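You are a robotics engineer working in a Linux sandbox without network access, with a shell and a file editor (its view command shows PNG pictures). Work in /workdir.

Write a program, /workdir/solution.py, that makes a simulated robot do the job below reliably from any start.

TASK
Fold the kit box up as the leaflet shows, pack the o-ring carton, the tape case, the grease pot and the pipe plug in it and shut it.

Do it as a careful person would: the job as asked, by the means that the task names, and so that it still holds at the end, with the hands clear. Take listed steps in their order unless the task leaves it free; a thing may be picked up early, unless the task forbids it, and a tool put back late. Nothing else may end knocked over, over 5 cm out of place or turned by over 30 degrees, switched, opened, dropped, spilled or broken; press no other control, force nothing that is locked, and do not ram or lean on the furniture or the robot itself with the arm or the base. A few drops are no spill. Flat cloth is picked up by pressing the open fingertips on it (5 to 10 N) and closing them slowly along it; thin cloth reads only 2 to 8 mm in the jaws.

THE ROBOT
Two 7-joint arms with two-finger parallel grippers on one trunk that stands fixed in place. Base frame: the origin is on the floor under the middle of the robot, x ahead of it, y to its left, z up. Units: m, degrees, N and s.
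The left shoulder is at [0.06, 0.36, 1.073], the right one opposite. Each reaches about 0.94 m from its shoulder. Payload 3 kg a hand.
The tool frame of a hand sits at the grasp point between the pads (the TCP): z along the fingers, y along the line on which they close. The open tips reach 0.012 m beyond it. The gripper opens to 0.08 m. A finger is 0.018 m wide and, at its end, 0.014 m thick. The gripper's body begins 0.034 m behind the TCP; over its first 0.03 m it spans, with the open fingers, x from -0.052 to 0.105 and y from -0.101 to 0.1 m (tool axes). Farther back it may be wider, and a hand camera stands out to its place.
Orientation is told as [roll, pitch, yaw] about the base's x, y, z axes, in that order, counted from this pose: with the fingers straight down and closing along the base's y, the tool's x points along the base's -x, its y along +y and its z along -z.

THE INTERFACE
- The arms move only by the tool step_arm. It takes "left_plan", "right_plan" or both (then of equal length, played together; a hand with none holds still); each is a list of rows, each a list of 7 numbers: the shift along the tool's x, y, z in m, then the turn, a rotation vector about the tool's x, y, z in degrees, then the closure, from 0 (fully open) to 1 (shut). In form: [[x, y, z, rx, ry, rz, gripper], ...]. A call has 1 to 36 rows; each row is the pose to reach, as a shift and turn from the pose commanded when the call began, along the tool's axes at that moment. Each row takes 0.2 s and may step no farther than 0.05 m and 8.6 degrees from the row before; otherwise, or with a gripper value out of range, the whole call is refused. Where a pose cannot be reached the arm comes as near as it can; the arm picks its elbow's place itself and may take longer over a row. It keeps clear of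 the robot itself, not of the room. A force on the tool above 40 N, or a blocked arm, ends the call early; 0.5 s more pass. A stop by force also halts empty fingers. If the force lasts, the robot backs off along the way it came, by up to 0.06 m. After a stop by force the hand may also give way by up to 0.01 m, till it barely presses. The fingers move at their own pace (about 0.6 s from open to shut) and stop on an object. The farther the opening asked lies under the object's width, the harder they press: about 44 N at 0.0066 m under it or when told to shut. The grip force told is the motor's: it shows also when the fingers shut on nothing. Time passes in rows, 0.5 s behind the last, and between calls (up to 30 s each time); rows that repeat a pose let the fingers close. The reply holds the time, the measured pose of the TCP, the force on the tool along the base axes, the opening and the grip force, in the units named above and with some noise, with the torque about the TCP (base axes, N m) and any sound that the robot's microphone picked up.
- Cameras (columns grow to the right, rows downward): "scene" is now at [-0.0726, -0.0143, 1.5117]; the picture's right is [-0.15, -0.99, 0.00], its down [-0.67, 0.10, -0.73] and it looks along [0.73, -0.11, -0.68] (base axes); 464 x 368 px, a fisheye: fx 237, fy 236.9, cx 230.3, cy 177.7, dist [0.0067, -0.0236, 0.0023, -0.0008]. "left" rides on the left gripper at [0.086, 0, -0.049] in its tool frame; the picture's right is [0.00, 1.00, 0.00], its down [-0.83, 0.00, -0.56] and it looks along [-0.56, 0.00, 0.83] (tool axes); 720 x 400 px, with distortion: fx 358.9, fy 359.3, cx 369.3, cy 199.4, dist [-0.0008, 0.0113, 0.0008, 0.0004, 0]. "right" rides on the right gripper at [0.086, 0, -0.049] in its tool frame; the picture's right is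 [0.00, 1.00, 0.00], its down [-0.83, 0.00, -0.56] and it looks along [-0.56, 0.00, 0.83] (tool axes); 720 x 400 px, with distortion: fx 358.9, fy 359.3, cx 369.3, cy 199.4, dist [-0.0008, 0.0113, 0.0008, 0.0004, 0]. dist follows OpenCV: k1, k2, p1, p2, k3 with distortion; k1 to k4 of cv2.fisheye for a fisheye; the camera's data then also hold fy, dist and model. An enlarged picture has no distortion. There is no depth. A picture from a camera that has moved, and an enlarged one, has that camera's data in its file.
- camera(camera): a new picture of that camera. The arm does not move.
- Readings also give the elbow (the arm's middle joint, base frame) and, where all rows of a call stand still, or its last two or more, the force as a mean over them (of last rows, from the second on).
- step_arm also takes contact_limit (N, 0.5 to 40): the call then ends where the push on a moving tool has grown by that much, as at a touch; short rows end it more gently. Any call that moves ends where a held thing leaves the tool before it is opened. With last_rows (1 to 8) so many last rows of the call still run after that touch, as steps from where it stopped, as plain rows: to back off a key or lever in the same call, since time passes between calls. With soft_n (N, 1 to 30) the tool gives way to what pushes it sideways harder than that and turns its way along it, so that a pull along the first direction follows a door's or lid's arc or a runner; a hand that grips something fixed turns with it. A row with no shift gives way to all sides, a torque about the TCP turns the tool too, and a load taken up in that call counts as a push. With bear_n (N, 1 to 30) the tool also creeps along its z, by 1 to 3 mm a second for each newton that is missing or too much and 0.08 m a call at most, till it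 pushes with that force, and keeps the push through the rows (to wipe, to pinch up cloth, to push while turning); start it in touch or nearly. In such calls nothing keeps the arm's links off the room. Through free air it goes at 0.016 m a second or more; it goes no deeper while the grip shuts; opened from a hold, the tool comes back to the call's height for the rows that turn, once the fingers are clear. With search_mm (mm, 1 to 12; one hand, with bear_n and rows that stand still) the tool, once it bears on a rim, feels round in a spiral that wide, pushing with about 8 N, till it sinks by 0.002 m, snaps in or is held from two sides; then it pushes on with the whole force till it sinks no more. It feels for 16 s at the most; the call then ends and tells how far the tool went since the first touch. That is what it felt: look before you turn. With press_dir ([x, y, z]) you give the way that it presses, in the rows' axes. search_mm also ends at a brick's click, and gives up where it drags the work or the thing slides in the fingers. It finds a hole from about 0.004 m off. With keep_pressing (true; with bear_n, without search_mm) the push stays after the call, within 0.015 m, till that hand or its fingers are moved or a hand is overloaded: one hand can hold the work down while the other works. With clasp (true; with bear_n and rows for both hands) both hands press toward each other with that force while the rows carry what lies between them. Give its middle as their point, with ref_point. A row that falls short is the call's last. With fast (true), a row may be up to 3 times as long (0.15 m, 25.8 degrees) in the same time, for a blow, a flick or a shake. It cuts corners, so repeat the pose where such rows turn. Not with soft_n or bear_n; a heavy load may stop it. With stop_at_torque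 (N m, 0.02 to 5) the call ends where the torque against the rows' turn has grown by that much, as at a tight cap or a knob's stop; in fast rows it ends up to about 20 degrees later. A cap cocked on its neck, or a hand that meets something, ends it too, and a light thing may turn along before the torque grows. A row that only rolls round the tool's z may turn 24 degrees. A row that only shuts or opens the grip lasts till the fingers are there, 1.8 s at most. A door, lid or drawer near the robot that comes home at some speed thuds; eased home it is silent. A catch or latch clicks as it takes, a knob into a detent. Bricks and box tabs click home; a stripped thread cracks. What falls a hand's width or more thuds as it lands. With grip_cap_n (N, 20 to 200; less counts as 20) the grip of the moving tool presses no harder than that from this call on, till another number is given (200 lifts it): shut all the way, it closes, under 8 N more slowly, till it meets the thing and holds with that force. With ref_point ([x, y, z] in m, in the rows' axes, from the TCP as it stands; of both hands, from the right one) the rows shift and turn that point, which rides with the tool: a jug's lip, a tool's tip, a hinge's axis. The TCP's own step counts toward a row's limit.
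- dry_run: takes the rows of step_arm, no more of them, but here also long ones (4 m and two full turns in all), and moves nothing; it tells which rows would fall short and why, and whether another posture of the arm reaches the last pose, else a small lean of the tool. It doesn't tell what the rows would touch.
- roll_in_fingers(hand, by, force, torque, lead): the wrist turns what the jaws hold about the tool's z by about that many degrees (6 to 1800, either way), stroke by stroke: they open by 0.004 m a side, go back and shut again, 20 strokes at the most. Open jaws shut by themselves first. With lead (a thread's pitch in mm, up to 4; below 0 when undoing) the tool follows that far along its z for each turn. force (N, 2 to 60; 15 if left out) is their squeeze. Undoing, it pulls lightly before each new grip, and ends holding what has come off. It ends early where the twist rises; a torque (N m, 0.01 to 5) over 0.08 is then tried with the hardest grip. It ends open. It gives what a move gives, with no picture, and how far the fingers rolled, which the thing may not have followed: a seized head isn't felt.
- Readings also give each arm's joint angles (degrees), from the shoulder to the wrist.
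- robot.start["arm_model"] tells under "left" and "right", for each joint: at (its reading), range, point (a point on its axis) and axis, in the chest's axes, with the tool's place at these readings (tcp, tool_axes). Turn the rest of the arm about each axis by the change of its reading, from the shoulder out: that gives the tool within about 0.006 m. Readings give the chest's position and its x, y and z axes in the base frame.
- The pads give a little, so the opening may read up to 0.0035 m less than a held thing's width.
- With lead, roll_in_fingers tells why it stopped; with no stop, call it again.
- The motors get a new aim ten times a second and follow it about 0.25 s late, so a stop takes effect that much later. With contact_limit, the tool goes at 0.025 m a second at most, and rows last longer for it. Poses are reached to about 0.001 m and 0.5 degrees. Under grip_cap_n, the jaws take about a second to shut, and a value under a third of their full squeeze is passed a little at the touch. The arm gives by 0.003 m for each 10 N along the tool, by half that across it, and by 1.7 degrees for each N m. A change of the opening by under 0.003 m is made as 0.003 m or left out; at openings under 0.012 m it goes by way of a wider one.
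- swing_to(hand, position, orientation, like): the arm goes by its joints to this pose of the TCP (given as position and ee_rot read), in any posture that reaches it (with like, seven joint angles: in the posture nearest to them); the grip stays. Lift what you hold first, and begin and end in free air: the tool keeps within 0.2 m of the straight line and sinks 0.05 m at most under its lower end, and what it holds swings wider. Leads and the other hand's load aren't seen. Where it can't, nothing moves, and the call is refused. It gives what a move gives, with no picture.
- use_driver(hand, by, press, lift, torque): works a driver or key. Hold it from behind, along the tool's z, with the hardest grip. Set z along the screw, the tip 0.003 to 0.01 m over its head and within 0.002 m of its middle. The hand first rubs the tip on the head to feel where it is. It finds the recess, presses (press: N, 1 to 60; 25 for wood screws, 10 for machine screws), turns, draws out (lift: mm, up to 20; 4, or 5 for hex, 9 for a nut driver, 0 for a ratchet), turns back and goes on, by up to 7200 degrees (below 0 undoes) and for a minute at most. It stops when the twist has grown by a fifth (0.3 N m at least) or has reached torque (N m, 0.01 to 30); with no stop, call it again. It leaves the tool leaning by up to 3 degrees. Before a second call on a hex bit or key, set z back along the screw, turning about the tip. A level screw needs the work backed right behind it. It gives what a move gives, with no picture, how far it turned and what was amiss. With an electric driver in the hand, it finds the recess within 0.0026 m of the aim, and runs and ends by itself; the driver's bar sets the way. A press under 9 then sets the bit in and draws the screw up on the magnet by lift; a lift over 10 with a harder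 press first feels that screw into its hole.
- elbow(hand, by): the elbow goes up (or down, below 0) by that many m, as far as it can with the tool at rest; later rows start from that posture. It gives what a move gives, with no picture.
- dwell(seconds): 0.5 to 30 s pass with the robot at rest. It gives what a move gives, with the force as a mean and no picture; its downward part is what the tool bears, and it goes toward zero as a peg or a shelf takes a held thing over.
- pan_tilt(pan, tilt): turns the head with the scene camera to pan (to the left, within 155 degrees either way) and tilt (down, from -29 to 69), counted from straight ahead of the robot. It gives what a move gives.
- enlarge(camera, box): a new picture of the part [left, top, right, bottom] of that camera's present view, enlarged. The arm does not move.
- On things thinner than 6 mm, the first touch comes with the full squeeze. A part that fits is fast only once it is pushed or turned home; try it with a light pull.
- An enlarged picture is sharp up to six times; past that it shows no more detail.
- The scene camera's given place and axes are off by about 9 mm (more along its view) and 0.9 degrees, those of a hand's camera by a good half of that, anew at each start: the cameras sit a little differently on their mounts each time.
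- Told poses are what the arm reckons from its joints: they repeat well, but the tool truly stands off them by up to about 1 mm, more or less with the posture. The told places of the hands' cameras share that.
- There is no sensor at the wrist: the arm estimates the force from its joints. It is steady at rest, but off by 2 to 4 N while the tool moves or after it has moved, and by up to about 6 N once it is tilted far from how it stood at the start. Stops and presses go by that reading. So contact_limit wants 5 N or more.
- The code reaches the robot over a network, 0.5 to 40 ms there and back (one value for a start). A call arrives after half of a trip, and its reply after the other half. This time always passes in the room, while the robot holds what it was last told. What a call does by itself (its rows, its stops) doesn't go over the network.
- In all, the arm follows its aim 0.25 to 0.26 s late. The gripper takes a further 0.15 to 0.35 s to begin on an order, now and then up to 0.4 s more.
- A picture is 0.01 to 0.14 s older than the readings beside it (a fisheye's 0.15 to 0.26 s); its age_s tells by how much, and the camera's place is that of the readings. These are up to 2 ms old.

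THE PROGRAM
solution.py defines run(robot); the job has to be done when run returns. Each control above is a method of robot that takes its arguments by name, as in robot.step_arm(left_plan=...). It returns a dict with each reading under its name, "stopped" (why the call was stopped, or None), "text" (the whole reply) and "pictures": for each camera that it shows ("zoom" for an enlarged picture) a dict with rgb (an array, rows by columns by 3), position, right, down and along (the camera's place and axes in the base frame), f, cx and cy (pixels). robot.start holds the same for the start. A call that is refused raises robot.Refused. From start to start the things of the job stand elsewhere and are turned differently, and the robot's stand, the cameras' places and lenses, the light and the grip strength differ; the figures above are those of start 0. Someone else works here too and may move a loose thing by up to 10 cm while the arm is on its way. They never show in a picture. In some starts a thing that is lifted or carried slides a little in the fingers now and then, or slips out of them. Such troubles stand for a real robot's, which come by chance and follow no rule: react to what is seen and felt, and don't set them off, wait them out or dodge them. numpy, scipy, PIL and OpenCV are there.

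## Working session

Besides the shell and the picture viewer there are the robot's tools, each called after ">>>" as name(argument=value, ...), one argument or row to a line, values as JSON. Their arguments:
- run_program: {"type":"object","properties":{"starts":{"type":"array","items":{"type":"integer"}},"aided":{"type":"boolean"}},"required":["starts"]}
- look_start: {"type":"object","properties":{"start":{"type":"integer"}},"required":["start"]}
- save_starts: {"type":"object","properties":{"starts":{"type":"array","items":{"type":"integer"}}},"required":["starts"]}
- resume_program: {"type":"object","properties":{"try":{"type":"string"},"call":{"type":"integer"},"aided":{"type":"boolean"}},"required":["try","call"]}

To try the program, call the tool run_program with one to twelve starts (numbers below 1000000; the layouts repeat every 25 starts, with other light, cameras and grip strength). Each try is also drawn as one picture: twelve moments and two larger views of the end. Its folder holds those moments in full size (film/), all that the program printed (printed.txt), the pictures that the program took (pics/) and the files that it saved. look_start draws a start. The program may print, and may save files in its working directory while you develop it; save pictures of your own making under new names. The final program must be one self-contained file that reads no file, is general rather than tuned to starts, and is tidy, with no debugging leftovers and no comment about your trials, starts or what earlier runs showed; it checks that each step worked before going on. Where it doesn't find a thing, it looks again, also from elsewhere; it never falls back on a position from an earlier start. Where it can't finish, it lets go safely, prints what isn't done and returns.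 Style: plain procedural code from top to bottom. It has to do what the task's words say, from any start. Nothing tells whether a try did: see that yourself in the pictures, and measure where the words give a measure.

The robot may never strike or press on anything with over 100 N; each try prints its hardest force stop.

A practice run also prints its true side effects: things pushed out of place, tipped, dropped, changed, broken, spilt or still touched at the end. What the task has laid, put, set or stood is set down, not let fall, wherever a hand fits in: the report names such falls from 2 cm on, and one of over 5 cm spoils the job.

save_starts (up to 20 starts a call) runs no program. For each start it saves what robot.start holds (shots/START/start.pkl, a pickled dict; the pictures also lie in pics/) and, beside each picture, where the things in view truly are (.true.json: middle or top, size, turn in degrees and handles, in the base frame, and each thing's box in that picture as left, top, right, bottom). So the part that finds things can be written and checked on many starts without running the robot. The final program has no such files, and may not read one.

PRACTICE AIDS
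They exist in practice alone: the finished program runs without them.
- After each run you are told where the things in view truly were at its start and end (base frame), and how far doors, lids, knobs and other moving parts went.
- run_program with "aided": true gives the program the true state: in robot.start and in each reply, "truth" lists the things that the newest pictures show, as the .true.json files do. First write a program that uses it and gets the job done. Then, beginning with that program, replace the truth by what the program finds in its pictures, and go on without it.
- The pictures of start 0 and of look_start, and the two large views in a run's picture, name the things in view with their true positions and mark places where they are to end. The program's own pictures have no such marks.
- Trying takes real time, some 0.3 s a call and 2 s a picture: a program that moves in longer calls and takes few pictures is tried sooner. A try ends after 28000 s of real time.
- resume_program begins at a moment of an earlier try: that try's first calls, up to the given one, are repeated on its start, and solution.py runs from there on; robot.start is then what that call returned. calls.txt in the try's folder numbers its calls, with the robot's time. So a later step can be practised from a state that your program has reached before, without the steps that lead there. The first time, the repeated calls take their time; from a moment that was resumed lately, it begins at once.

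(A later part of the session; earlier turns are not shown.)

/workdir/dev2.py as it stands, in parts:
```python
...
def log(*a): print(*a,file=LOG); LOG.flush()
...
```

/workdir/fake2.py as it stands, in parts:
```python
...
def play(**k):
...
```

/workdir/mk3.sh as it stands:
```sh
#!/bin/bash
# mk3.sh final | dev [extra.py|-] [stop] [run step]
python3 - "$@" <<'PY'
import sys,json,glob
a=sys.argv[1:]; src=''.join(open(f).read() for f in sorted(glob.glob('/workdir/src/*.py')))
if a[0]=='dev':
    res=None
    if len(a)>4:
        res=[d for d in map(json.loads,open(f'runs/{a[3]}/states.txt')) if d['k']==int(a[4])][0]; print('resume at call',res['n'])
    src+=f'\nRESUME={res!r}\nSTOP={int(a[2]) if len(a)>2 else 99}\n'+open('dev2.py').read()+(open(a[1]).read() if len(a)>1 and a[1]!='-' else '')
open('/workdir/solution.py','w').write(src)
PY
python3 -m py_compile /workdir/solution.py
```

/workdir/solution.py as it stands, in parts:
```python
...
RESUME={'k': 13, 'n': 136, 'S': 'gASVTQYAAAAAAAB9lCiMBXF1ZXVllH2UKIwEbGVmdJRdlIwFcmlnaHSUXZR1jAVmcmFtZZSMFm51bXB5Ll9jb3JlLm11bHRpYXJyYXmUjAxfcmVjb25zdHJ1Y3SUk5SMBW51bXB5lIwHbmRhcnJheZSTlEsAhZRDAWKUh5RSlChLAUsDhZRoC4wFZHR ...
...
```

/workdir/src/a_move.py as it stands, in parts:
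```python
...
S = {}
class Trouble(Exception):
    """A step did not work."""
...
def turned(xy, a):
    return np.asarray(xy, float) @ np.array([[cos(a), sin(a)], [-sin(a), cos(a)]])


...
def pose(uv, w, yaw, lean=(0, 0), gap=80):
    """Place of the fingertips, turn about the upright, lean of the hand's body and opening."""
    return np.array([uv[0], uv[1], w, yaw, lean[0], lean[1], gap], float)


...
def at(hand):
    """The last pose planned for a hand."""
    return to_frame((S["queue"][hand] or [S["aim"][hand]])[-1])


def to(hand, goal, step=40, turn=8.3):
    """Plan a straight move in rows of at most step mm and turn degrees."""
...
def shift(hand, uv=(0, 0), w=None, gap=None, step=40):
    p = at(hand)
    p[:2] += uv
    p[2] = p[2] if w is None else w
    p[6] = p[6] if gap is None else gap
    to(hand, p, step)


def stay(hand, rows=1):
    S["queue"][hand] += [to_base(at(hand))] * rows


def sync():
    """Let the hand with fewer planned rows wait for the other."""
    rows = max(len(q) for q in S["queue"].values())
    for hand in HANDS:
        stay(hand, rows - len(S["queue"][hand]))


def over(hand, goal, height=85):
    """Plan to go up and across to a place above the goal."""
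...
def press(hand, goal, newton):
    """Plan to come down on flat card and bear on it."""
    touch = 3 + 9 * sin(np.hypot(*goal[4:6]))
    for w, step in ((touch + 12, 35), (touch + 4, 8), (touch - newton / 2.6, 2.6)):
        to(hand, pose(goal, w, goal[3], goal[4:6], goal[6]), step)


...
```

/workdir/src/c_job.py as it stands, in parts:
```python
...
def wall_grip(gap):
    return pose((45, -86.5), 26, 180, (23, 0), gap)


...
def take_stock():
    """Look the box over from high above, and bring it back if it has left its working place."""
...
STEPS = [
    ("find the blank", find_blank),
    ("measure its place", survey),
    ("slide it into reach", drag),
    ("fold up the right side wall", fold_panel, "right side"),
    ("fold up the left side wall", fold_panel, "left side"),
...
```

```bash
cd /workdir; cat > x2.py <<'E'

# ---- practice only: faults of my own making, to try the recoveries
import sys
LAY={0:(645,-37,68),1:(565,-74,28),2:(641,7,54),3:(546,-146,71),4:(643,-54,45),5:(543,-96,56),6:(605,-89,50),7:(549,-148,50),8:(641,16,26),9:(640,-38,38),10:(612,-35,46),11:(638,1,72),12:(611,-109,44),13:(643,-31,42),14:(666,-31,74),15:(621,-54,53),16:(643,10,68),17:(648,25,58),18:(628,-22,37),19:(618,33,25),20:(622,48,62),21:(631,-63,33),22:(541,-153,44),23:(614,39,30),24:(610,13,54)}
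exec(open('/workdir/plan.py').read()) if False else None
PLAN=__PLAN__
F={}; CNT={}
_run3=run
def run(robot):
    if not RESUME:
        k=[t for t in robot.start['truth'] if t['name']=='kit box'][0]; me=np.array([k['centre'][0]*1000,k['centre'][1]*1000,k['yaw']])
        lay=min(LAY,key=lambda l:np.linalg.norm(me-LAY[l])); F.update(PLAN.get(lay,{})); log('layout',lay,F)
    else: F.update(PLAN.get('resume',{}))
    _run3(robot)
_p3=persist
def persist(step,*a):
    k=[s[1:] for s in STEPS].index((step,*a)); D['k']=k; CNT.clear()
    if ('push',k) in F:
        way=np.array(F.pop(('push',k)),float); log('FAULT push',way); take_stock(); old=S['frame'].copy()
        if k<=10:
            press('left',pose((-150,0),0,0),10); to('left',pose((-150+way[0],way[1]),-1,way[2]),8,3); shift('left',w=12,step=6); shift('left',w=100)
        else:
            over('right',wall_grip(36)); to('right',wall_grip(36),25); stay('right'); to('right',wall_grip(0)); stay('right',6)
            g=at('right'); S['frame']=old+(*turned(way[:2],old[2]),way[2]); to('right',g,15); shift('right',gap=30); stay('right',3); shift('right',w=100); S['frame']=old
        _go()
    return _p3(step,*a)
_go=go
def go(**o):
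    f=sys._getframe(1).f_code.co_name; CNT[f]=CNT.get(f,-1)+1; key=(D['k'],f,CNT[f])
    if key in F:
        part,hand=F.pop(key); log('FAULT',key,part,hand); sync(); n=int(len(S['queue']['left'])*part)
        S['queue']={h:q[:n] for h,q in S['queue'].items()}
        if hand=='skip': return
        if hand: shift(hand,gap=20); stay(hand,4)
        _go(**o); raise Trouble('injected')
    _go(**o)
_carry=carry
def carry(name,between):
    if name in F:
        p=F[name]
        if p[0]>125 or at('right')[0]<60:
            F.pop(name); log('FAULT drop',name,p)
            S['queue']['right']=S['queue']['right'][:3] if p[0]>125 else []
            to('right',pose(p[:2],p[2],180,gap=0)); play(); shift('right',gap=between+9); stay('right',3); shift('right',w=p[2]+25); shift('right',gap=0); stay('right',5)
    return _carry(name,between)
E
cat > plan.py <<'E'
{
0:{(3,'fold_panel',0):(0.22,None),'o-ring carton':(20,10,72),(15,'shut',2):(0,'skip'),(15,'shut',3):(0,'skip')},
1:{(4,'fold_panel',0):(0.55,None),'tape case':(72,-28,74),(15,'shut',2):(0,None)},
2:{(5,'fold_ears',0):(0.4,None),'grease pot':(60,37,72)},
3:{(6,'raise_front_wall',1):(0.3,'left'),'pipe plug':(70,-39,72)},
4:{(6,'raise_front_wall',1):(0.95,None),'o-ring carton':(80,27,72)},
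5:{(6,'roll_front_wall',0):(0.45,None),'pipe plug':(180,-20,42)},
6:{(6,'fold_front_wall',0):(0.72,'right'),'grease pot':(0,37,60),(7,'fold_panel',0):(0.6,None)},
7:{(9,'fold_flap',1):(0.4,None),'tape case':(180,-20,42),('push',13):(-40,50,10)},
8:{(10,'lift_lid',1):(0.35,'left'),'pipe plug':(45,-39,70)},
9:{(10,'lift_lid',1):(0.9,'left'),('push',5):(20,60,15),('push',15):(-50,40,-12)},
12:{(10,'fold_back_wall',0):(0.62,None),('push',8):(-30,50,-12),'grease pot':(85,37,72)},
14:{(6,'seat_tabs',0):(0.2,None),('push',3):(40,50,15),'tape case':(20,-28,72)},
}
E
cat > mk4.sh <<'E'
#!/bin/bash
# mk4.sh [stop] [run step]: dev build with the faults of plan.py
python3 -c "open('x2b.py','w').write(open('x2.py').read().replace('__PLAN__',open('plan.py').read()))"; ./mk3.sh dev x2b.py "${@:-99}"
E
chmod +x mk4.sh; sed -i '/if False else None/d' x2.py; ./mk4.sh; cp -r src keep/src_059
```

```text
(no output)
```

>>> run_program(
  starts=[100,101,102,103,104,105,106,107,108,109,112,114],
  aided=true,
)

```text
start 100: the program ran to its end; ended at 152 s after 74 calls; force stops 0; side effects: none; picture: runs/059_start100/film.png
truly, at the start (base frame, m): kit box middle [0.645, -0.037, 0.761], turned 68.0 degrees; o-ring carton middle [0.872, -0.245, 0.775], turned -32.0 degrees; kit box inside top [0.644, -0.037, 0.763], turned 68.0 degrees; tape case middle [0.95, -0.295, 0.774], turned -32.0 degrees; grease pot middle [0.827, -0.316, 0.775], turned -32.0 degrees; pipe plug middle [0.907, -0.365, 0.775], turned -17.0 degrees; kit box back wall middle [0.552, 0.0, 0.761], turned to 0.0 degrees (shut 90.0, open 0.0); kit box lid middle [0.463, 0.036, 0.761], turned to -0.0 degrees (shut 90.0, open 0.0); kit box right back ear middle [0.594, 0.103, 0.761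], turned to -0.0 degrees (shut 90.0, open 0.0); kit box right lid wing middle [0.498, 0.13, 0.761], turned to 0.0 degrees (shut 90.0, open 0.0); kit box left lid wing middle [0.423, -0.056, 0.761], turned to 0.0 degrees (shut 90.0, open 0.0); kit box left back ear middle [0.511, -0.102, 0.761], turned to 0.0 degrees (shut 90.0, open 0.0); kit box lid flap middle [0.379, 0.07, 0.761], turned to 0.0 degrees (shut 90.0, open 0.0); kit box right side middle [0.687, 0.065, 0.761], turned to -0.0 degrees (shut 90.0, open 0.0); kit box left side middle [0.604, -0.14, 0.761], turned to -0.0 degrees (shut 90.0, open 0.0); outlet tailpiece middle [0.753, 0.154, 0.791], turned -159.0 degrees
truly, at the end (base frame, m): kit box middle [0.579, -0.019, 0.762], turned 48.0 degrees; kit box inside top [0.578, -0.018, 0.763], turned 48.0 degrees; kit box right side middle [0.638, 0.046, 0.786], turned to 85.9 degrees (shut 90.0, open 0.0); kit box left side middle [0.505, -0.102, 0.762], turned to 0.0 degrees (shut 90.0, open 0.0); kit box right back ear middle [0.574, 0.121, 0.784], turned to -28.8 degrees (shut 90.0, open 0.0); kit box left front ear middle [0.582, -0.17, 0.762], turned to 0.0 degrees (shut 90.0, open 0.0); kit box back wall middle [0.504, 0.048, 0.762], turned to 0.0 degrees (shut 90.0, open 0.0); kit box right front ear middle [0.721, -0.008, 0.784], turned to -31.3 degrees (shut 90.0, open 0.0); kit box front wall middle [0.654, -0.087, 0.762], turned to 0.0 degrees (shut 90.0, open 0.0); kit box left back ear middle [0.431, -0.035, 0.762], turned to 0.0 degrees (shut 90.0, open 0.0); kit box wall top middle [0.675, -0.105, 0.762], turned to 0.0 degrees (shut 90.0, open 0.0); kit box inner wall middle [0.695, -0.123, 0.762], turned to -0.0 degrees (shut 90.0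, open 0.0); kit box lid middle [0.433, 0.112, 0.762], turned to -0.0 degrees (shut 90.0, open 0.0); kit box right lid wing middle [0.498, 0.188, 0.762], turned to 0.0 degrees (shut 90.0, open 0.0); clear check valve middle [0.724, 0.228, 0.791], turned 21.0 degrees; kit box left lid wing middle [0.364, 0.039, 0.762], turned to 0.1 degrees (shut 90.0, open 0.0)
truly, parts that move: kit box back wall turns from 90 (shut) to 0 (open) degrees: 0 at the start, 0 to 0 on the way, 0 at the end; kit box lid turns from 90 (shut) to 0 (open) degrees: -0 at the start, -0 to -0 on the way, -0 at the end; kit box right back ear turns from 90 (shut) to 0 (open) degrees: -0 at the start, -28.8 to -0 on the way, -28.8 at the end; kit box right lid wing turns from 90 (shut) to 0 (open) degrees: 0 at the start, 0 to 0 on the way, 0 at the end; kit box left lid wing turns from 90 (shut) to 0 (open) degrees: 0 at the start, 0 to 0.1 on the way, 0.1 at the end; kit box left back ear turns from 90 (shut) to 0 (open) degrees: 0 at the start, 0 to 0 on the way, 0 at the end; kit box lid flap turns from 90 (shut) to 0 (open) degrees: 0 at the start, 0 to 0 on the way, 0 at the end; kit box right side turns from 90 (shut) to 0 (open) degrees: -0 at the start, -0 to 132.4 on the way, 85.9 at the end
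Stopped, since a move ended early. Not done: fold up the left side wall; fold in the ears; roll the front wall over them; fold up the lid's right wing; fold up the lid's left wing; fold up the lid's flap; fold up the back wall; pack the o-ring carton; pack the tape case; pack the grease pot; pack the pipe plug; shut the lid.

start 101: the program ran to its end; ended at 490 s after 256 calls; force stops 0; side effects: tape case was let fall 4 cm into its place; picture: runs/059_start101/film.png
truly, at the start (base frame, m): kit box middle [0.565, -0.074, 0.761], turned 28.0 degrees; o-ring carton middle [0.835, -0.327, 0.775], turned -38.0 degrees; kit box inside top [0.564, -0.072, 0.763], turned 28.0 degrees; tape case middle [0.907, -0.386, 0.774], turned -38.0 degrees; grease pot middle [0.783, -0.393, 0.775], turned -38.0 degrees; pipe plug middle [0.856, -0.451, 0.775], turned -23.0 degrees; kit box back wall middle [0.518, 0.016, 0.761], turned to 0.0 degrees (shut 90.0, open 0.0); kit box lid middle [0.474, 0.1, 0.761], turned to -0.0 degrees (shut 90.0, open 0.0); kit box left back ear middle [0.421, -0.036, 0.761], turned to -0.0 degrees (shut 90.0, open 0.0); kit box left lid wing middle [0.384, 0.056, 0.761], turned to 0.0 degrees (shut 90.0, open 0.0); kit box right back ear middle [0.616, 0.066, 0.761], turned to -0.0 degrees (shut 90.0, open 0.0); kit box right lid wing middle [0.561, 0.149, 0.761], turned to 0.0 degrees (shut 90.0, open 0.0); kit box lid flap middle [0.432, 0.181, 0.761], turned to 0.0 degrees (shut 90.0, open 0.0); kit box left side middle [0.467, -0.125, 0.761], turned to -0.0 degrees (shut 90.0, open 0.0); kit box right side middle [0.663, -0.022, 0.761], turned to -0.0 degrees (shut 90.0, open 0.0); clear check valve middle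 [0.689, 0.123, 0.791], turned 21.0 degrees
truly, at the end (base frame, m): kit box middle [0.586, -0.177, 0.761], turned 45.0 degrees; o-ring carton middle [0.621, -0.175, 0.774], turned -46.0 degrees; kit box inside top [0.585, -0.176, 0.763], turned 45.0 degrees; tape case middle [0.605, -0.24, 0.789], turned -135.0 degrees; grease pot middle [0.584, -0.123, 0.774], turned -73.0 degrees; pipe plug middle [0.578, -0.226, 0.782], turned -63.0 degrees; kit box lid flap middle [0.448, -0.038, 0.919], turned to 67.1 degrees (shut 90.0, open 0.0); kit box wall top middle [0.638, -0.229, 0.81], turned to 88.8 degrees (shut 90.0, open 0.0); kit box lid middle [0.474, -0.064, 0.847], turned to 10.5 degrees (shut 90.0, open 0.0); kit box inner wall middle [0.635, -0.227, 0.786], turned to 90.3 degrees (shut 90.0, open 0.0); kit box front wall middle [0.64, -0.232, 0.786], turned to 89.4 degrees (shut 90.0, open 0.0); kit box right lid wing middle [0.54, -0.016, 0.861], turned to 93.3 degrees (shut 90.0, open 0.0); kit box left lid wing middle [0.425, -0.13, 0.861], turned to 94.0 degrees (shut 90.0, open 0.0); kit box left front ear middle [0.597, -0.27, 0.786], turned to 89.6 degrees (shut 90.0, open 0.0); kit box right front ear middle [0.679, -0.189, 0.786], turned to 89.6 degrees (shut 90.0, open 0.0); kit box left side middle [0.525, -0.238, 0.786], turned to 89.9 degrees (shut 90.0, open 0.0)
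truly, parts that move: kit box back wall turns from 90 (shut) to 0 (open) degrees: 0 at the start, -0.3 to 40.9 on the way, 39.7 at the end; kit box lid turns from 90 (shut) to 0 (open) degrees: -0 at the start, -0 to 11.3 on the way, 10.5 at the end; kit box left back ear turns from 90 (shut) to 0 (open) degrees: -0 at the start, -48.4 to 88.7 on the way, 86.1 at the end; kit box left lid wing turns from 90 (shut) to 0 (open) degrees: 0 at the start, 0 to 134.6 on the way, 94 at the end; kit box right back ear turns from 90 (shut) to 0 (open) degrees: -0 at the start, -28.5 to 85.2 on the way, 85.1 at the end; kit box right lid wing turns from 90 (shut) to 0 (open) degrees: 0 at the start, 0 to 136.6 on the way, 93.3 at the end; kit box lid flap turns from 90 (shut) to 0 (open) degrees: 0 at the start, 0 to 85.1 on the way, 67.1 at the end; kit box left side turns from 90 (shut) to 0 (open) degrees: -0 at the start, -0 to 153.2 on the way, 89.9 at the end
Stopped, since the pipe plug was not found. Not done: pack the pipe plug; shut the lid.

start 102: the program ran to its end; ended at 442 s after 253 calls; force stops 0; side effects: none; picture: runs/059_start102/film.png
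truly, at the start (base frame, m): kit box middle [0.641, 0.007, 0.761], turned 54.0 degrees; o-ring carton middle [0.866, -0.232, 0.775], turned -43.0 degrees; kit box inside top [0.639, 0.008, 0.763], turned 54.0 degrees; tape case middle [0.933, -0.297, 0.774], turned -43.0 degrees; grease pot middle [0.809, -0.294, 0.775], turned -43.0 degrees; pipe plug middle [0.878, -0.357, 0.775], turned -28.0 degrees; kit box lid middle [0.482, 0.122, 0.761], turned to -0.0 degrees (shut 90.0, open 0.0); kit box left lid wing middle [0.421, 0.042, 0.761], turned to 0.0 degrees (shut 90.0, open 0.0); kit box back wall middle [0.559, 0.066, 0.761], turned to 0.0 degrees (shut 90.0, open 0.0); kit box left back ear middle [0.495, -0.024, 0.761], turned to -0.0 degrees (shut 90.0, open 0.0); kit box lid flap middle [0.408, 0.175, 0.761], turned to 0.0 degrees (shut 90.0, open 0.0); kit box right lid wing middle [0.538, 0.205, 0.761], turned to 0.0 degrees (shut 90.0, open 0.0); kit box right back ear middle [0.624, 0.155, 0.761], turned to -0.0 degrees (shut 90.0, open 0.0); kit box left side middle [0.576, -0.083, 0.761], turned to -0.0 degrees (shut 90.0, open 0.0); kit box right side middle [0.706, 0.096, 0.761], turned to -0.0 degrees (shut 90.0, open 0.0); outlet union nut middle [0.746, 0.171, 0.791], turned 21.0 degrees
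truly, at the end (base frame, m): kit box middle [0.62, -0.061, 0.761], turned 44.0 degrees; o-ring carton middle [0.655, -0.058, 0.774], turned -45.0 degrees; kit box inside top [0.619, -0.06, 0.763], turned 44.0 degrees; tape case middle [0.933, -0.297, 0.774], turned -43.0 degrees; grease pot middle [0.809, -0.294, 0.775], turned -43.0 degrees; kit box lid flap middle [0.483, 0.079, 0.92], turned to 67.1 degrees (shut 90.0, open 0.0); kit box wall top middle [0.671, -0.113, 0.81], turned to 87.2 degrees (shut 90.0, open 0.0); kit box lid middle [0.508, 0.053, 0.847], turned to 10.4 degrees (shut 90.0, open 0.0); kit box inner wall middle [0.668, -0.111, 0.786], turned to 91.9 degrees (shut 90.0, open 0.0); kit box front wall middle [0.673, -0.116, 0.786], turned to 89.4 degrees (shut 90.0, open 0.0); kit box left lid wing middle [0.459, -0.012, 0.861], turned to 92.7 degrees (shut 90.0, open 0.0); kit box right lid wing middle [0.575, 0.101, 0.861], turned to 93.4 degrees (shut 90.0, open 0.0); kit box left front ear middle [0.63, -0.153, 0.786], turned to 89.6 degrees (shut 90.0, open 0.0); kit box right front ear middle [0.712, -0.073, 0.786], turned to 89.6 degrees (shut 90.0, open 0.0); kit box left side middle [0.558, -0.121, 0.786], turned to 89.9 degrees (shut 90.0, open 0.0); kit box right side middle [0.682, 0.0, 0.786], turned to 89.1 degrees (shut 90.0, open 0.0)
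truly, parts that move: kit box lid turns from 90 (shut) to 0 (open) degrees: -0 at the start, -0 to 11.4 on the way, 10.4 at the end; kit box left lid wing turns from 90 (shut) to 0 (open) degrees: 0 at the start, 0 to 132.1 on the way, 92.7 at the end; kit box back wall turns from 90 (shut) to 0 (open) degrees: 0 at the start, -0.3 to 76.6 on the way, 39.8 at the end; kit box left back ear turns from 90 (shut) to 0 (open) degrees: -0 at the start, -28.8 to 102.6 on the way, 85.9 at the end; kit box lid flap turns from 90 (shut) to 0 (open) degrees: 0 at the start, 0 to 85 on the way, 67.1 at the end; kit box right lid wing turns from 90 (shut) to 0 (open) degrees: 0 at the start, 0 to 137.6 on the way, 93.4 at the end; kit box right back ear turns from 90 (shut) to 0 (open) degrees: -0 at the start, -28.6 to 162.2 on the way, 86.7 at the end; kit box left side turns from 90 (shut) to 0 (open) degrees: -0 at the start, -0 to 132.2 on the way, 89.9 at the end
Stopped, since the tape case was not found. Not done: pack the tape case; pack the grease pot; pack the pipe plug; shut the lid.

start 103: the program ran to its end; ended at 436 s after 232 calls; force stops 0; side effects: none; picture: runs/059_start103/film.png
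truly, at the start (base frame, m): kit box middle [0.546, -0.146, 0.761], turned 71.0 degrees; o-ring carton middle [0.79, -0.375, 0.775], turned -46.0 degrees; kit box inside top [0.545, -0.146, 0.763], turned 71.0 degrees; tape case middle [0.853, -0.443, 0.774], turned -46.0 degrees; grease pot middle [0.73, -0.433, 0.775], turned -46.0 degrees; pipe plug middle [0.794, -0.5, 0.775], turned -31.0 degrees; kit box right side middle [0.582, -0.041, 0.761], turned to -0.0 degrees (shut 90.0, open 0.0); outlet tailpiece middle [0.682, 0.013, 0.791], turned -159.0 degrees; outlet union nut middle [0.675, 0.03, 0.791], turned 21.0 degrees; kit box right back ear middle [0.487, -0.009, 0.761], turned to -0.0 degrees (shut 90.0, open 0.0); clear check valve middle [0.653, 0.087, 0.791], turned 21.0 degrees; kit box back wall middle [0.451, -0.114, 0.761], turned to 0.0 degrees (shut 90.0, open 0.0); kit box right front ear middle [0.679, -0.075, 0.761], turned to -0.0 degrees (shut 90.0, open 0.0); inlet union nut middle [0.631, 0.144, 0.791], turned -159.0 degrees; kit box front wall middle [0.642, -0.179, 0.761], turned to 0.0 degrees (shut 90.0, open 0.0); inlet tailpiece middle [0.625, 0.162, 0.791], turned 21.0 degrees
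truly, at the end (base frame, m): kit box middle [0.549, -0.206, 0.761], turned 45.0 degrees; o-ring carton middle [0.585, -0.203, 0.774], turned -45.0 degrees; kit box inside top [0.547, -0.205, 0.763], turned 45.0 degrees; tape case middle [0.511, -0.207, 0.773], turned -77.0 degrees; grease pot middle [0.548, -0.152, 0.774], turned -77.0 degrees; pipe plug middle [0.571, -0.283, 0.823], turned -57.0 degrees; kit box lid flap middle [0.411, -0.069, 0.921], turned to 66.6 degrees (shut 90.0, open 0.0); kit box wall top middle [0.601, -0.258, 0.81], turned to 89.5 degrees (shut 90.0, open 0.0); kit box lid middle [0.437, -0.094, 0.848], turned to 10.8 degrees (shut 90.0, open 0.0); kit box inner wall middle [0.598, -0.255, 0.786], turned to 89.7 degrees (shut 90.0, open 0.0); kit box front wall middle [0.603, -0.26, 0.786], turned to 89.4 degrees (shut 90.0, open 0.0); kit box right lid wing middle [0.503, -0.045, 0.862], turned to 92.7 degrees (shut 90.0, open 0.0); kit box left lid wing middle [0.388, -0.16, 0.862], turned to 93.6 degrees (shut 90.0, open 0.0); kit box right front ear middle [0.641, -0.217, 0.786], turned to 89.6 degrees (shut 90.0, open 0.0); kit box left front ear middle [0.56, -0.298, 0.785], turned to 89.6 degrees (shut 90.0, open 0.0); kit box left side middle [0.488, -0.267, 0.786], turned to 90.0 degrees (shut 90.0, open 0.0)
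truly, parts that move: kit box right side turns from 90 (shut) to 0 (open) degrees: -0 at the start, -0 to 130.4 on the way, 89.2 at the end; kit box right back ear turns from 90 (shut) to 0 (open) degrees: -0 at the start, -28.7 to 86.1 on the way, 86 at the end; kit box back wall turns from 90 (shut) to 0 (open) degrees: 0 at the start, -0.4 to 41.3 on the way, 40.4 at the end; kit box right front ear turns from 90 (shut) to 0 (open) degrees: -0 at the start, -30.9 to 89.8 on the way, 89.6 at the end; kit box front wall turns from 90 (shut) to 0 (open) degrees: 0 at the start, 0 to 90.3 on the way, 89.4 at the end; kit box lid turns from 90 (shut) to 0 (open) degrees: -0 at the start, -0.1 to 11 on the way, 10.8 at the end; kit box wall top turns from 90 (shut) to 0 (open) degrees: 0 at the start, 0 to 97.6 on the way, 89.5 at the end; kit box inner wall turns from 90 (shut) to 0 (open) degrees: 0 at the start, 0 to 107.5 on the way, 89.7 at the end
Stopped, since the pipe plug keeps moving. Not done: pack the pipe plug; shut the lid.

start 104: the program ran to its end; ended at 453 s after 200 calls; force stops 0; side effects: none; picture: runs/059_start104/film.png
truly, at the start (base frame, m): kit box middle [0.643, -0.054, 0.761], turned 45.0 degrees; o-ring carton middle [0.888, -0.222, 0.775], turned -45.0 degrees; kit box inside top [0.641, -0.053, 0.763], turned 45.0 degrees; tape case middle [0.952, -0.289, 0.774], turned -45.0 degrees; grease pot middle [0.829, -0.282, 0.775], turned -45.0 degrees; pipe plug middle [0.895, -0.347, 0.775], turned -30.0 degrees; outlet union nut middle [0.746, 0.172, 0.791], turned 21.0 degrees; outlet tailpiece middle [0.753, 0.154, 0.791], turned -159.0 degrees; clear check valve middle [0.724, 0.229, 0.791],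 turned 21.0 degrees; kit box right back ear middle [0.65, 0.095, 0.761], turned to -0.0 degrees (shut 90.0, open 0.0); inlet union nut middle [0.702, 0.286, 0.791], turned -159.0 degrees; kit box right lid wing middle [0.572, 0.157, 0.761], turned to 0.0 degrees (shut 90.0, open 0.0); inlet tailpiece middle [0.695, 0.303, 0.791], turned 21.0 degrees; kit box right side middle [0.721, 0.024, 0.761], turned to -0.0 degrees (shut 90.0, open 0.0); kit box back wall middle [0.571, 0.017, 0.761], turned to 0.0 degrees (shut 90.0, open 0.0); kit box lid middle [0.504, 0.084, 0.761], turned to -0.0 degrees (shut 90.0, open 0.0)
truly, at the end (base frame, m): kit box middle [0.619, -0.058, 0.761], turned 45.0 degrees; kit box wall top middle [0.671, -0.11, 0.81], turned to 88.4 degrees (shut 90.0, open 0.0); kit box front wall middle [0.673, -0.112, 0.786], turned to 89.4 degrees (shut 90.0, open 0.0); kit box lid flap middle [0.665, -0.104, 0.793], turned to 87.9 degrees (shut 90.0, open 0.0); kit box lid middle [0.613, -0.053, 0.811], turned to 91.6 degrees (shut 90.0, open 0.0); kit box back wall middle [0.563, -0.004, 0.786], turned to 87.3 degrees (shut 90.0, open 0.0); kit box left lid wing middle [0.559, -0.113, 0.793], turned to 93.5 degrees (shut 90.0, open 0.0); kit box right lid wing middle [0.673, 0.002, 0.793], turned to 93.2 degrees (shut 90.0, open 0.0); kit box left side middle [0.558, -0.12, 0.786], turned to 89.9 degrees (shut 90.0, open 0.0); kit box right side middle [0.679, 0.004, 0.786], turned to 89.5 degrees (shut 90.0, open 0.0); green goods tray middle [0.89, -0.284, 0.766], turned -45.0 degrees; blue parts tray middle [0.948, -0.077, 0.77], turned -43.0 degrees; outlet tailpiece middle [0.753, 0.154, 0.791], turned -159.0 degrees; outlet union nut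 middle [0.746, 0.172, 0.791], turned 21.0 degrees; inlet union nut middle [0.702, 0.286, 0.791], turned -159.0 degrees
truly, parts that move: kit box right back ear turns from 90 (shut) to 0 (open) degrees: -0 at the start, -28.4 to 89.4 on the way, 89.4 at the end; kit box right lid wing turns from 90 (shut) to 0 (open) degrees: 0 at the start, 0 to 137.4 on the way, 93.2 at the end; kit box right side turns from 90 (shut) to 0 (open) degrees: -0 at the start, -0 to 130.5 on the way, 89.5 at the end; kit box back wall turns from 90 (shut) to 0 (open) degrees: 0 at the start, -0.3 to 90.5 on the way, 87.3 at the end; kit box lid turns from 90 (shut) to 0 (open) degrees: -0 at the start, -0 to 92.1 on the way, 91.6 at the end; kit box front wall turns from 90 (shut) to 0 (open) degrees: 0 at the start, 0 to 89.9 on the way, 89.4 at the end; kit box wall top turns from 90 (shut) to 0 (open) degrees: 0 at the start, -0.5 to 97.5 on the way, 88.4 at the end; kit box inner wall turns from 90 (shut) to 0 (open) degrees: 0 at the start, -0.2 to 107.8 on the way, 90.8 at the end
The box is folded, packed and shut.

start 105: the program ran to its end; ended at 247 s after 105 calls; force stops 2, the hardest at 46 N; side effects: none; picture: runs/059_start105/film.png
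truly, at the start (base frame, m): kit box middle [0.543, -0.096, 0.761], turned 56.0 degrees; o-ring carton middle [0.826, -0.318, 0.775], turned -45.0 degrees; kit box inside top [0.541, -0.095, 0.763], turned 56.0 degrees; tape case middle [0.891, -0.385, 0.774], turned -45.0 degrees; grease pot middle [0.767, -0.378, 0.775], turned -45.0 degrees; pipe plug middle [0.833, -0.444, 0.775], turned -30.0 degrees; outlet tailpiece middle [0.717, 0.048, 0.791], turned -159.0 degrees; outlet union nut middle [0.711, 0.066, 0.791], turned 21.0 degrees; kit box right side middle [0.605, -0.005, 0.761], turned to -0.0 degrees (shut 90.0, open 0.0); kit box right front ear middle [0.69, -0.063, 0.761], turned to 0.0 degrees (shut 90.0, open 0.0); clear check valve middle [0.689, 0.123, 0.791], turned 21.0 degrees; kit box front wall middle [0.626, -0.153, 0.761], turned to 0.0 degrees (shut 90.0, open 0.0); kit box right back ear middle [0.523, 0.051, 0.761], turned to -0.0 degrees (shut 90.0, open 0.0); kit box wall top middle [0.648, -0.169, 0.761], turned to 0.0 degrees (shut 90.0, open 0.0); kit box inner wall middle [0.671, -0.184, 0.761], turned to 0.0 degrees (shut 90.0, open 0.0); inlet union nut middle [0.667, 0.18, 0.791], turned -159.0 degrees
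truly, at the end (base frame, m): kit box middle [0.528, -0.122, 0.762], turned 43.0 degrees; o-ring carton middle [0.826, -0.318, 0.775], turned -45.0 degrees; kit box inside top [0.527, -0.121, 0.763], turned 43.0 degrees; kit box left front ear middle [0.536, -0.218, 0.788], turned to 85.5 degrees (shut 90.0, open 0.0); kit box inner wall middle [0.604, -0.204, 0.803], turned to 4.0 degrees (shut 90.0, open 0.0); kit box right side middle [0.593, -0.061, 0.786], turned to 84.7 degrees (shut 90.0, open 0.0); kit box right back ear middle [0.522, -0.024, 0.788], turned to 84.3 degrees (shut 90.0, open 0.0); kit box wall top middle [0.611, -0.211, 0.778], turned to 91.7 degrees (shut 90.0, open 0.0); kit box front wall middle [0.596, -0.195, 0.768], turned to 16.4 degrees (shut 90.0, open 0.0); kit box left side middle [0.463, -0.183, 0.786], turned to 83.9 degrees (shut 90.0, open 0.0); kit box right front ear middle [0.623, -0.136, 0.788], turned to 86.3 degrees (shut 90.0, open 0.0); kit box back wall middle [0.46, -0.048, 0.762], turned to -0.1 degrees (shut 90.0, open 0.0); kit box left back ear middle [0.431, -0.109, 0.788], turned to 84.5 degrees (shut 90.0, open 0.0); kit box right lid wing middle [0.466, 0.092, 0.762], turned to 0.3 degrees (shut 90.0, open 0.0); clear check valve middle [0.689, 0.123, 0.791], turned 21.0 degrees; kit box lid middle [0.395, 0.022, 0.761], turned to 0.1 degrees (shut 90.0, open 0.0)
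truly, parts that move: kit box right side turns from 90 (shut) to 0 (open) degrees: -0 at the start, -0 to 131.6 on the way, 84.7 at the end; kit box right front ear turns from 90 (shut) to 0 (open) degrees: 0 at the start, -30.9 to 108.1 on the way, 86.3 at the end; kit box front wall turns from 90 (shut) to 0 (open) degrees: 0 at the start, 0 to 90.7 on the way, 16.4 at the end; kit box right back ear turns from 90 (shut) to 0 (open) degrees: -0 at the start, -28.6 to 84.8 on the way, 84.3 at the end; kit box wall top turns from 90 (shut) to 0 (open) degrees: 0 at the start, 0 to 157.1 on the way, 91.7 at the end; kit box inner wall turns from 90 (shut) to 0 (open) degrees: 0 at the start, 0 to 12.7 on the way, 4 at the end; kit box lid turns from 90 (shut) to 0 (open) degrees: -0 at the start, -0 to 0.2 on the way, 0.1 at the end; kit box lid flap turns from 90 (shut) to 0 (open) degrees: 0 at the start, 0 to 0.1 on the way, 0.1 at the end
Stopped, since a move ended early. Not done: roll the front wall over them; fold up the lid's right wing; fold up the lid's left wing; fold up the lid's flap; fold up the back wall; pack the o-ring carton; pack the tape case; pack the grease pot; pack the pipe plug; shut the lid.

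start 106: the program ran to its end; ended at 432 s after 186 calls; force stops 0; side effects: none; picture: runs/059_start106/film.png
truly, at the start (base frame, m): kit box middle [0.605, -0.089, 0.761], turned 50.0 degrees; o-ring carton middle [0.85, -0.279, 0.775], turned -43.0 degrees; kit box inside top [0.604, -0.087, 0.763], turned 50.0 degrees; tape case middle [0.917, -0.344, 0.774], turned -43.0 degrees; grease pot middle [0.793, -0.341, 0.775], turned -43.0 degrees; pipe plug middle [0.861, -0.404, 0.775], turned -28.0 degrees; kit box left front ear middle [0.613, -0.239, 0.761], turned to 0.0 degrees (shut 90.0, open 0.0); kit box right lid wing middle [0.516, 0.116, 0.761], turned to 0.0 degrees (shut 90.0, open 0.0); kit box right back ear middle [0.599, 0.06, 0.761], turned to -0.0 degrees (shut 90.0, open 0.0); clear check valve middle [0.724, 0.158, 0.791], turned 21.0 degrees; inlet union nut middle [0.702, 0.215, 0.791], turned -159.0 degrees; inlet tailpiece middle [0.695, 0.232, 0.791], turned 21.0 degrees; kit box left side middle [0.534, -0.174, 0.761], turned to -0.0 degrees (shut 90.0, open 0.0); outlet union nut middle [0.746, 0.101, 0.791], turned 21.0 degrees; kit box lid middle [0.454, 0.037, 0.761], turned to -0.0 degrees (shut 90.0, open 0.0); outlet tailpiece middle [0.753, 0.084, 0.791], turned -159.0 degrees
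truly, at the end (base frame, m): kit box middle [0.618, -0.135, 0.761], turned 48.0 degrees; kit box wall top middle [0.672, -0.185, 0.81], turned to 88.9 degrees (shut 90.0, open 0.0); kit box front wall middle [0.675, -0.187, 0.786], turned to 89.4 degrees (shut 90.0, open 0.0); kit box lid flap middle [0.666, -0.179, 0.79], turned to 87.0 degrees (shut 90.0, open 0.0); kit box back wall middle [0.561, -0.083, 0.786], turned to 87.4 degrees (shut 90.0, open 0.0); kit box lid middle [0.613, -0.13, 0.809], turned to 92.6 degrees (shut 90.0, open 0.0); kit box left lid wing middle [0.561, -0.192, 0.791], turned to 94.3 degrees (shut 90.0, open 0.0); kit box right lid wing middle [0.67, -0.073, 0.791], turned to 94.2 degrees (shut 90.0, open 0.0); kit box left side middle [0.56, -0.199, 0.786], turned to 89.9 degrees (shut 90.0, open 0.0); kit box right side middle [0.677, -0.071, 0.786], turned to 89.5 degrees (shut 90.0, open 0.0); green goods tray middle [0.855, -0.341, 0.766], turned -43.0 degrees; blue parts tray middle [0.948, -0.148, 0.77], turned -43.0 degrees; outlet tailpiece middle [0.753, 0.084, 0.791], turned -159.0 degrees; outlet union nut middle [0.746, 0.101, 0.791], turned 21.0 degrees; clear check valve middle [0.724, 0.158, 0.791], turned 21.0 degrees; inlet union nut middle [0.702, 0.215, 0.791], turned -159.0 degrees
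truly, parts that move: kit box left front ear turns from 90 (shut) to 0 (open) degrees: 0 at the start, -26.2 to 91.7 on the way, 89.6 at the end; kit box right lid wing turns from 90 (shut) to 0 (open) degrees: 0 at the start, 0 to 165.7 on the way, 94.2 at the end; kit box right back ear turns from 90 (shut) to 0 (open) degrees: -0 at the start, -27.8 to 89.4 on the way, 89.4 at the end; kit box left side turns from 90 (shut) to 0 (open) degrees: -0 at the start, -0 to 132.9 on the way, 89.9 at the end; kit box lid turns from 90 (shut) to 0 (open) degrees: -0 at the start, -0.1 to 92.6 on the way, 92.6 at the end; kit box front wall turns from 90 (shut) to 0 (open) degrees: 0 at the start, 0 to 90.5 on the way, 89.4 at the end; kit box wall top turns from 90 (shut) to 0 (open) degrees: 0 at the start, 0 to 97.8 on the way, 88.9 at the end; kit box lid flap turns from 90 (shut) to 0 (open) degrees: 0 at the start, 0 to 95 on the way, 87 at the end
The box is folded, packed and shut.

start 107: the program ran to its end; ended at 505 s after 235 calls; force stops 0; side effects: none; picture: runs/059_start107/film.png
truly, at the start (base frame, m): kit box middle [0.549, -0.148, 0.761], turned 50.0 degrees; o-ring carton middle [0.792, -0.369, 0.775], turned -47.0 degrees; kit box inside top [0.548, -0.147, 0.763], turned 50.0 degrees; tape case middle [0.854, -0.438, 0.774], turned -47.0 degrees; grease pot middle [0.731, -0.426, 0.775], turned -47.0 degrees; pipe plug middle [0.794, -0.494, 0.775], turned -32.0 degrees; outlet tailpiece middle [0.682, 0.013, 0.791], turned -159.0 degrees; outlet union nut middle [0.675, 0.03, 0.791], turned 21.0 degrees; clear check valve middle [0.653, 0.087, 0.791], turned 21.0 degrees; kit box right side middle [0.62, -0.063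, 0.761], turned to -0.0 degrees (shut 90.0, open 0.0); kit box right back ear middle [0.543, 0.001, 0.761], turned to -0.0 degrees (shut 90.0, open 0.0); inlet union nut middle [0.631, 0.144, 0.791], turned -159.0 degrees; inlet tailpiece middle [0.625, 0.162, 0.791], turned 21.0 degrees; kit box right front ear middle [0.699, -0.128, 0.761], turned to 0.0 degrees (shut 90.0, open 0.0); kit box back wall middle [0.472, -0.083, 0.761], turned to 0.0 degrees (shut 90.0, open 0.0); kit box right lid wing middle [0.46, 0.057, 0.761], turned to 0.0 degrees (shut 90.0, open 0.0)
truly, at the end (base frame, m): kit box middle [0.553, -0.147, 0.761], turned 55.0 degrees; kit box wall top middle [0.613, -0.189, 0.81], turned to 89.2 degrees (shut 90.0, open 0.0); kit box front wall middle [0.616, -0.191, 0.786], turned to 89.4 degrees (shut 90.0, open 0.0); kit box lid flap middle [0.606, -0.184, 0.791], turned to 87.3 degrees (shut 90.0, open 0.0); kit box lid middle [0.547, -0.143, 0.81], turned to 92.2 degrees (shut 90.0, open 0.0); kit box back wall middle [0.489, -0.103, 0.786], turned to 87.3 degrees (shut 90.0, open 0.0); kit box right lid wing middle [0.596, -0.078, 0.792], turned to 93.2 degrees (shut 90.0, open 0.0); kit box left lid wing middle [0.503, -0.211, 0.792], turned to 94.7 degrees (shut 90.0, open 0.0); kit box right side middle [0.602, -0.076, 0.786], turned to 89.5 degrees (shut 90.0, open 0.0); kit box left side middle [0.503, -0.218, 0.786], turned to 90.5 degrees (shut 90.0, open 0.0); blue parts tray middle [0.877, -0.219, 0.77], turned -43.0 degrees; outlet tailpiece middle [0.682, 0.013, 0.791], turned -159.0 degrees; outlet union nut middle [0.675, 0.03, 0.791], turned 21.0 degrees; green goods tray middle [0.792, -0.42, 0.766], turned -48.0 degrees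; clear check valve middle [0.653, 0.087, 0.791], turned 21.0 degrees
truly, parts that move: kit box right side turns from 90 (shut) to 0 (open) degrees: -0 at the start, -0 to 131.5 on the way, 89.5 at the end; kit box right back ear turns from 90 (shut) to 0 (open) degrees: -0 at the start, -28.6 to 89.4 on the way, 89.4 at the end; kit box right front ear turns from 90 (shut) to 0 (open) degrees: 0 at the start, -30.7 to 91.1 on the way, 89.6 at the end; kit box back wall turns from 90 (shut) to 0 (open) degrees: 0 at the start, -0.4 to 90.5 on the way, 87.3 at the end; kit box right lid wing turns from 90 (shut) to 0 (open) degrees: 0 at the start, 0 to 136.7 on the way, 93.2 at the end; kit box lid turns from 90 (shut) to 0 (open) degrees: -0 at the start, -0.1 to 92.2 on the way, 92.2 at the end; kit box front wall turns from 90 (shut) to 0 (open) degrees: 0 at the start, 0 to 90.5 on the way, 89.4 at the end; kit box lid flap turns from 90 (shut) to 0 (open) degrees: 0 at the start, 0 to 151.3 on the way, 87.3 at the end
The box is folded, packed and shut.

start 108: the program ran to its end; ended at 444 s after 195 calls; force stops 0; side effects: kit plug was dropped, not set down; pipe plug was let fall 5 cm into its place; picture: runs/059_start108/film.png
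truly, at the start (base frame, m): kit box middle [0.641, 0.016, 0.761], turned 26.0 degrees; o-ring carton middle [0.853, -0.231, 0.775], turned -34.0 degrees; kit box inside top [0.64, 0.018, 0.763], turned 26.0 degrees; tape case middle [0.929, -0.285, 0.774], turned -34.0 degrees; grease pot middle [0.806, -0.301, 0.775], turned -34.0 degrees; pipe plug middle [0.883, -0.353, 0.775], turned -19.0 degrees; kit box left back ear middle [0.498, 0.059, 0.761], turned to -0.0 degrees (shut 90.0, open 0.0); kit box back wall middle [0.597, 0.107, 0.761], turned to 0.0 degrees (shut 90.0, open 0.0); kit box left lid wing middle [0.464, 0.152, 0.761], turned to 0.0 degrees (shut 90.0, open 0.0); kit box lid middle [0.556, 0.193, 0.761], turned to -0.0 degrees (shut 90.0, open 0.0); kit box left side middle [0.542, -0.032, 0.761], turned to -0.0 degrees (shut 90.0, open 0.0); kit box right back ear middle [0.697, 0.155, 0.761], turned to -0.0 degrees (shut 90.0, open 0.0); kit box lid flap middle [0.516, 0.275, 0.761], turned to 0.0 degrees (shut 90.0, open 0.0); kit box right lid wing middle [0.645, 0.24, 0.761], turned to 0.0 degrees (shut 90.0, open 0.0); outlet union nut middle [0.746, 0.172, 0.791], turned 21.0 degrees; outlet tailpiece middle [0.753, 0.154, 0.791], turned -159.0 degrees
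truly, at the end (base frame, m): kit box middle [0.606, -0.055, 0.761], turned 46.0 degrees; kit box wall top middle [0.658, -0.107, 0.81], turned to 88.6 degrees (shut 90.0, open 0.0); kit box front wall middle [0.661, -0.109, 0.786], turned to 89.4 degrees (shut 90.0, open 0.0); kit box lid flap middle [0.653, -0.101, 0.791], turned to 87.3 degrees (shut 90.0, open 0.0); kit box back wall middle [0.551, -0.001, 0.786], turned to 87.4 degrees (shut 90.0, open 0.0); kit box lid middle [0.601, -0.05, 0.81], turned to 92.3 degrees (shut 90.0, open 0.0); kit box left lid wing middle [0.547, -0.11, 0.792], turned to 94.1 degrees (shut 90.0, open 0.0); kit box left side middle [0.545, -0.117, 0.786], turned to 89.5 degrees (shut 90.0, open 0.0); kit box right lid wing middle [0.66, 0.006, 0.792], turned to 93.2 degrees (shut 90.0, open 0.0); kit box right side middle [0.667, 0.007, 0.786], turned to 89.5 degrees (shut 90.0, open 0.0); green goods tray middle [0.867, -0.291, 0.766], turned -34.0 degrees; blue parts tray middle [0.948, -0.077, 0.77], turned -43.0 degrees; outlet union nut middle [0.746, 0.172, 0.791], turned 21.0 degrees; outlet tailpiece middle [0.753, 0.154, 0.791], turned -159.0 degrees; clear check valve middle [0.724, 0.229, 0.791], turned 21.0 degrees; inlet union nut middle [0.702, 0.286, 0.791], turned -159.0 degrees
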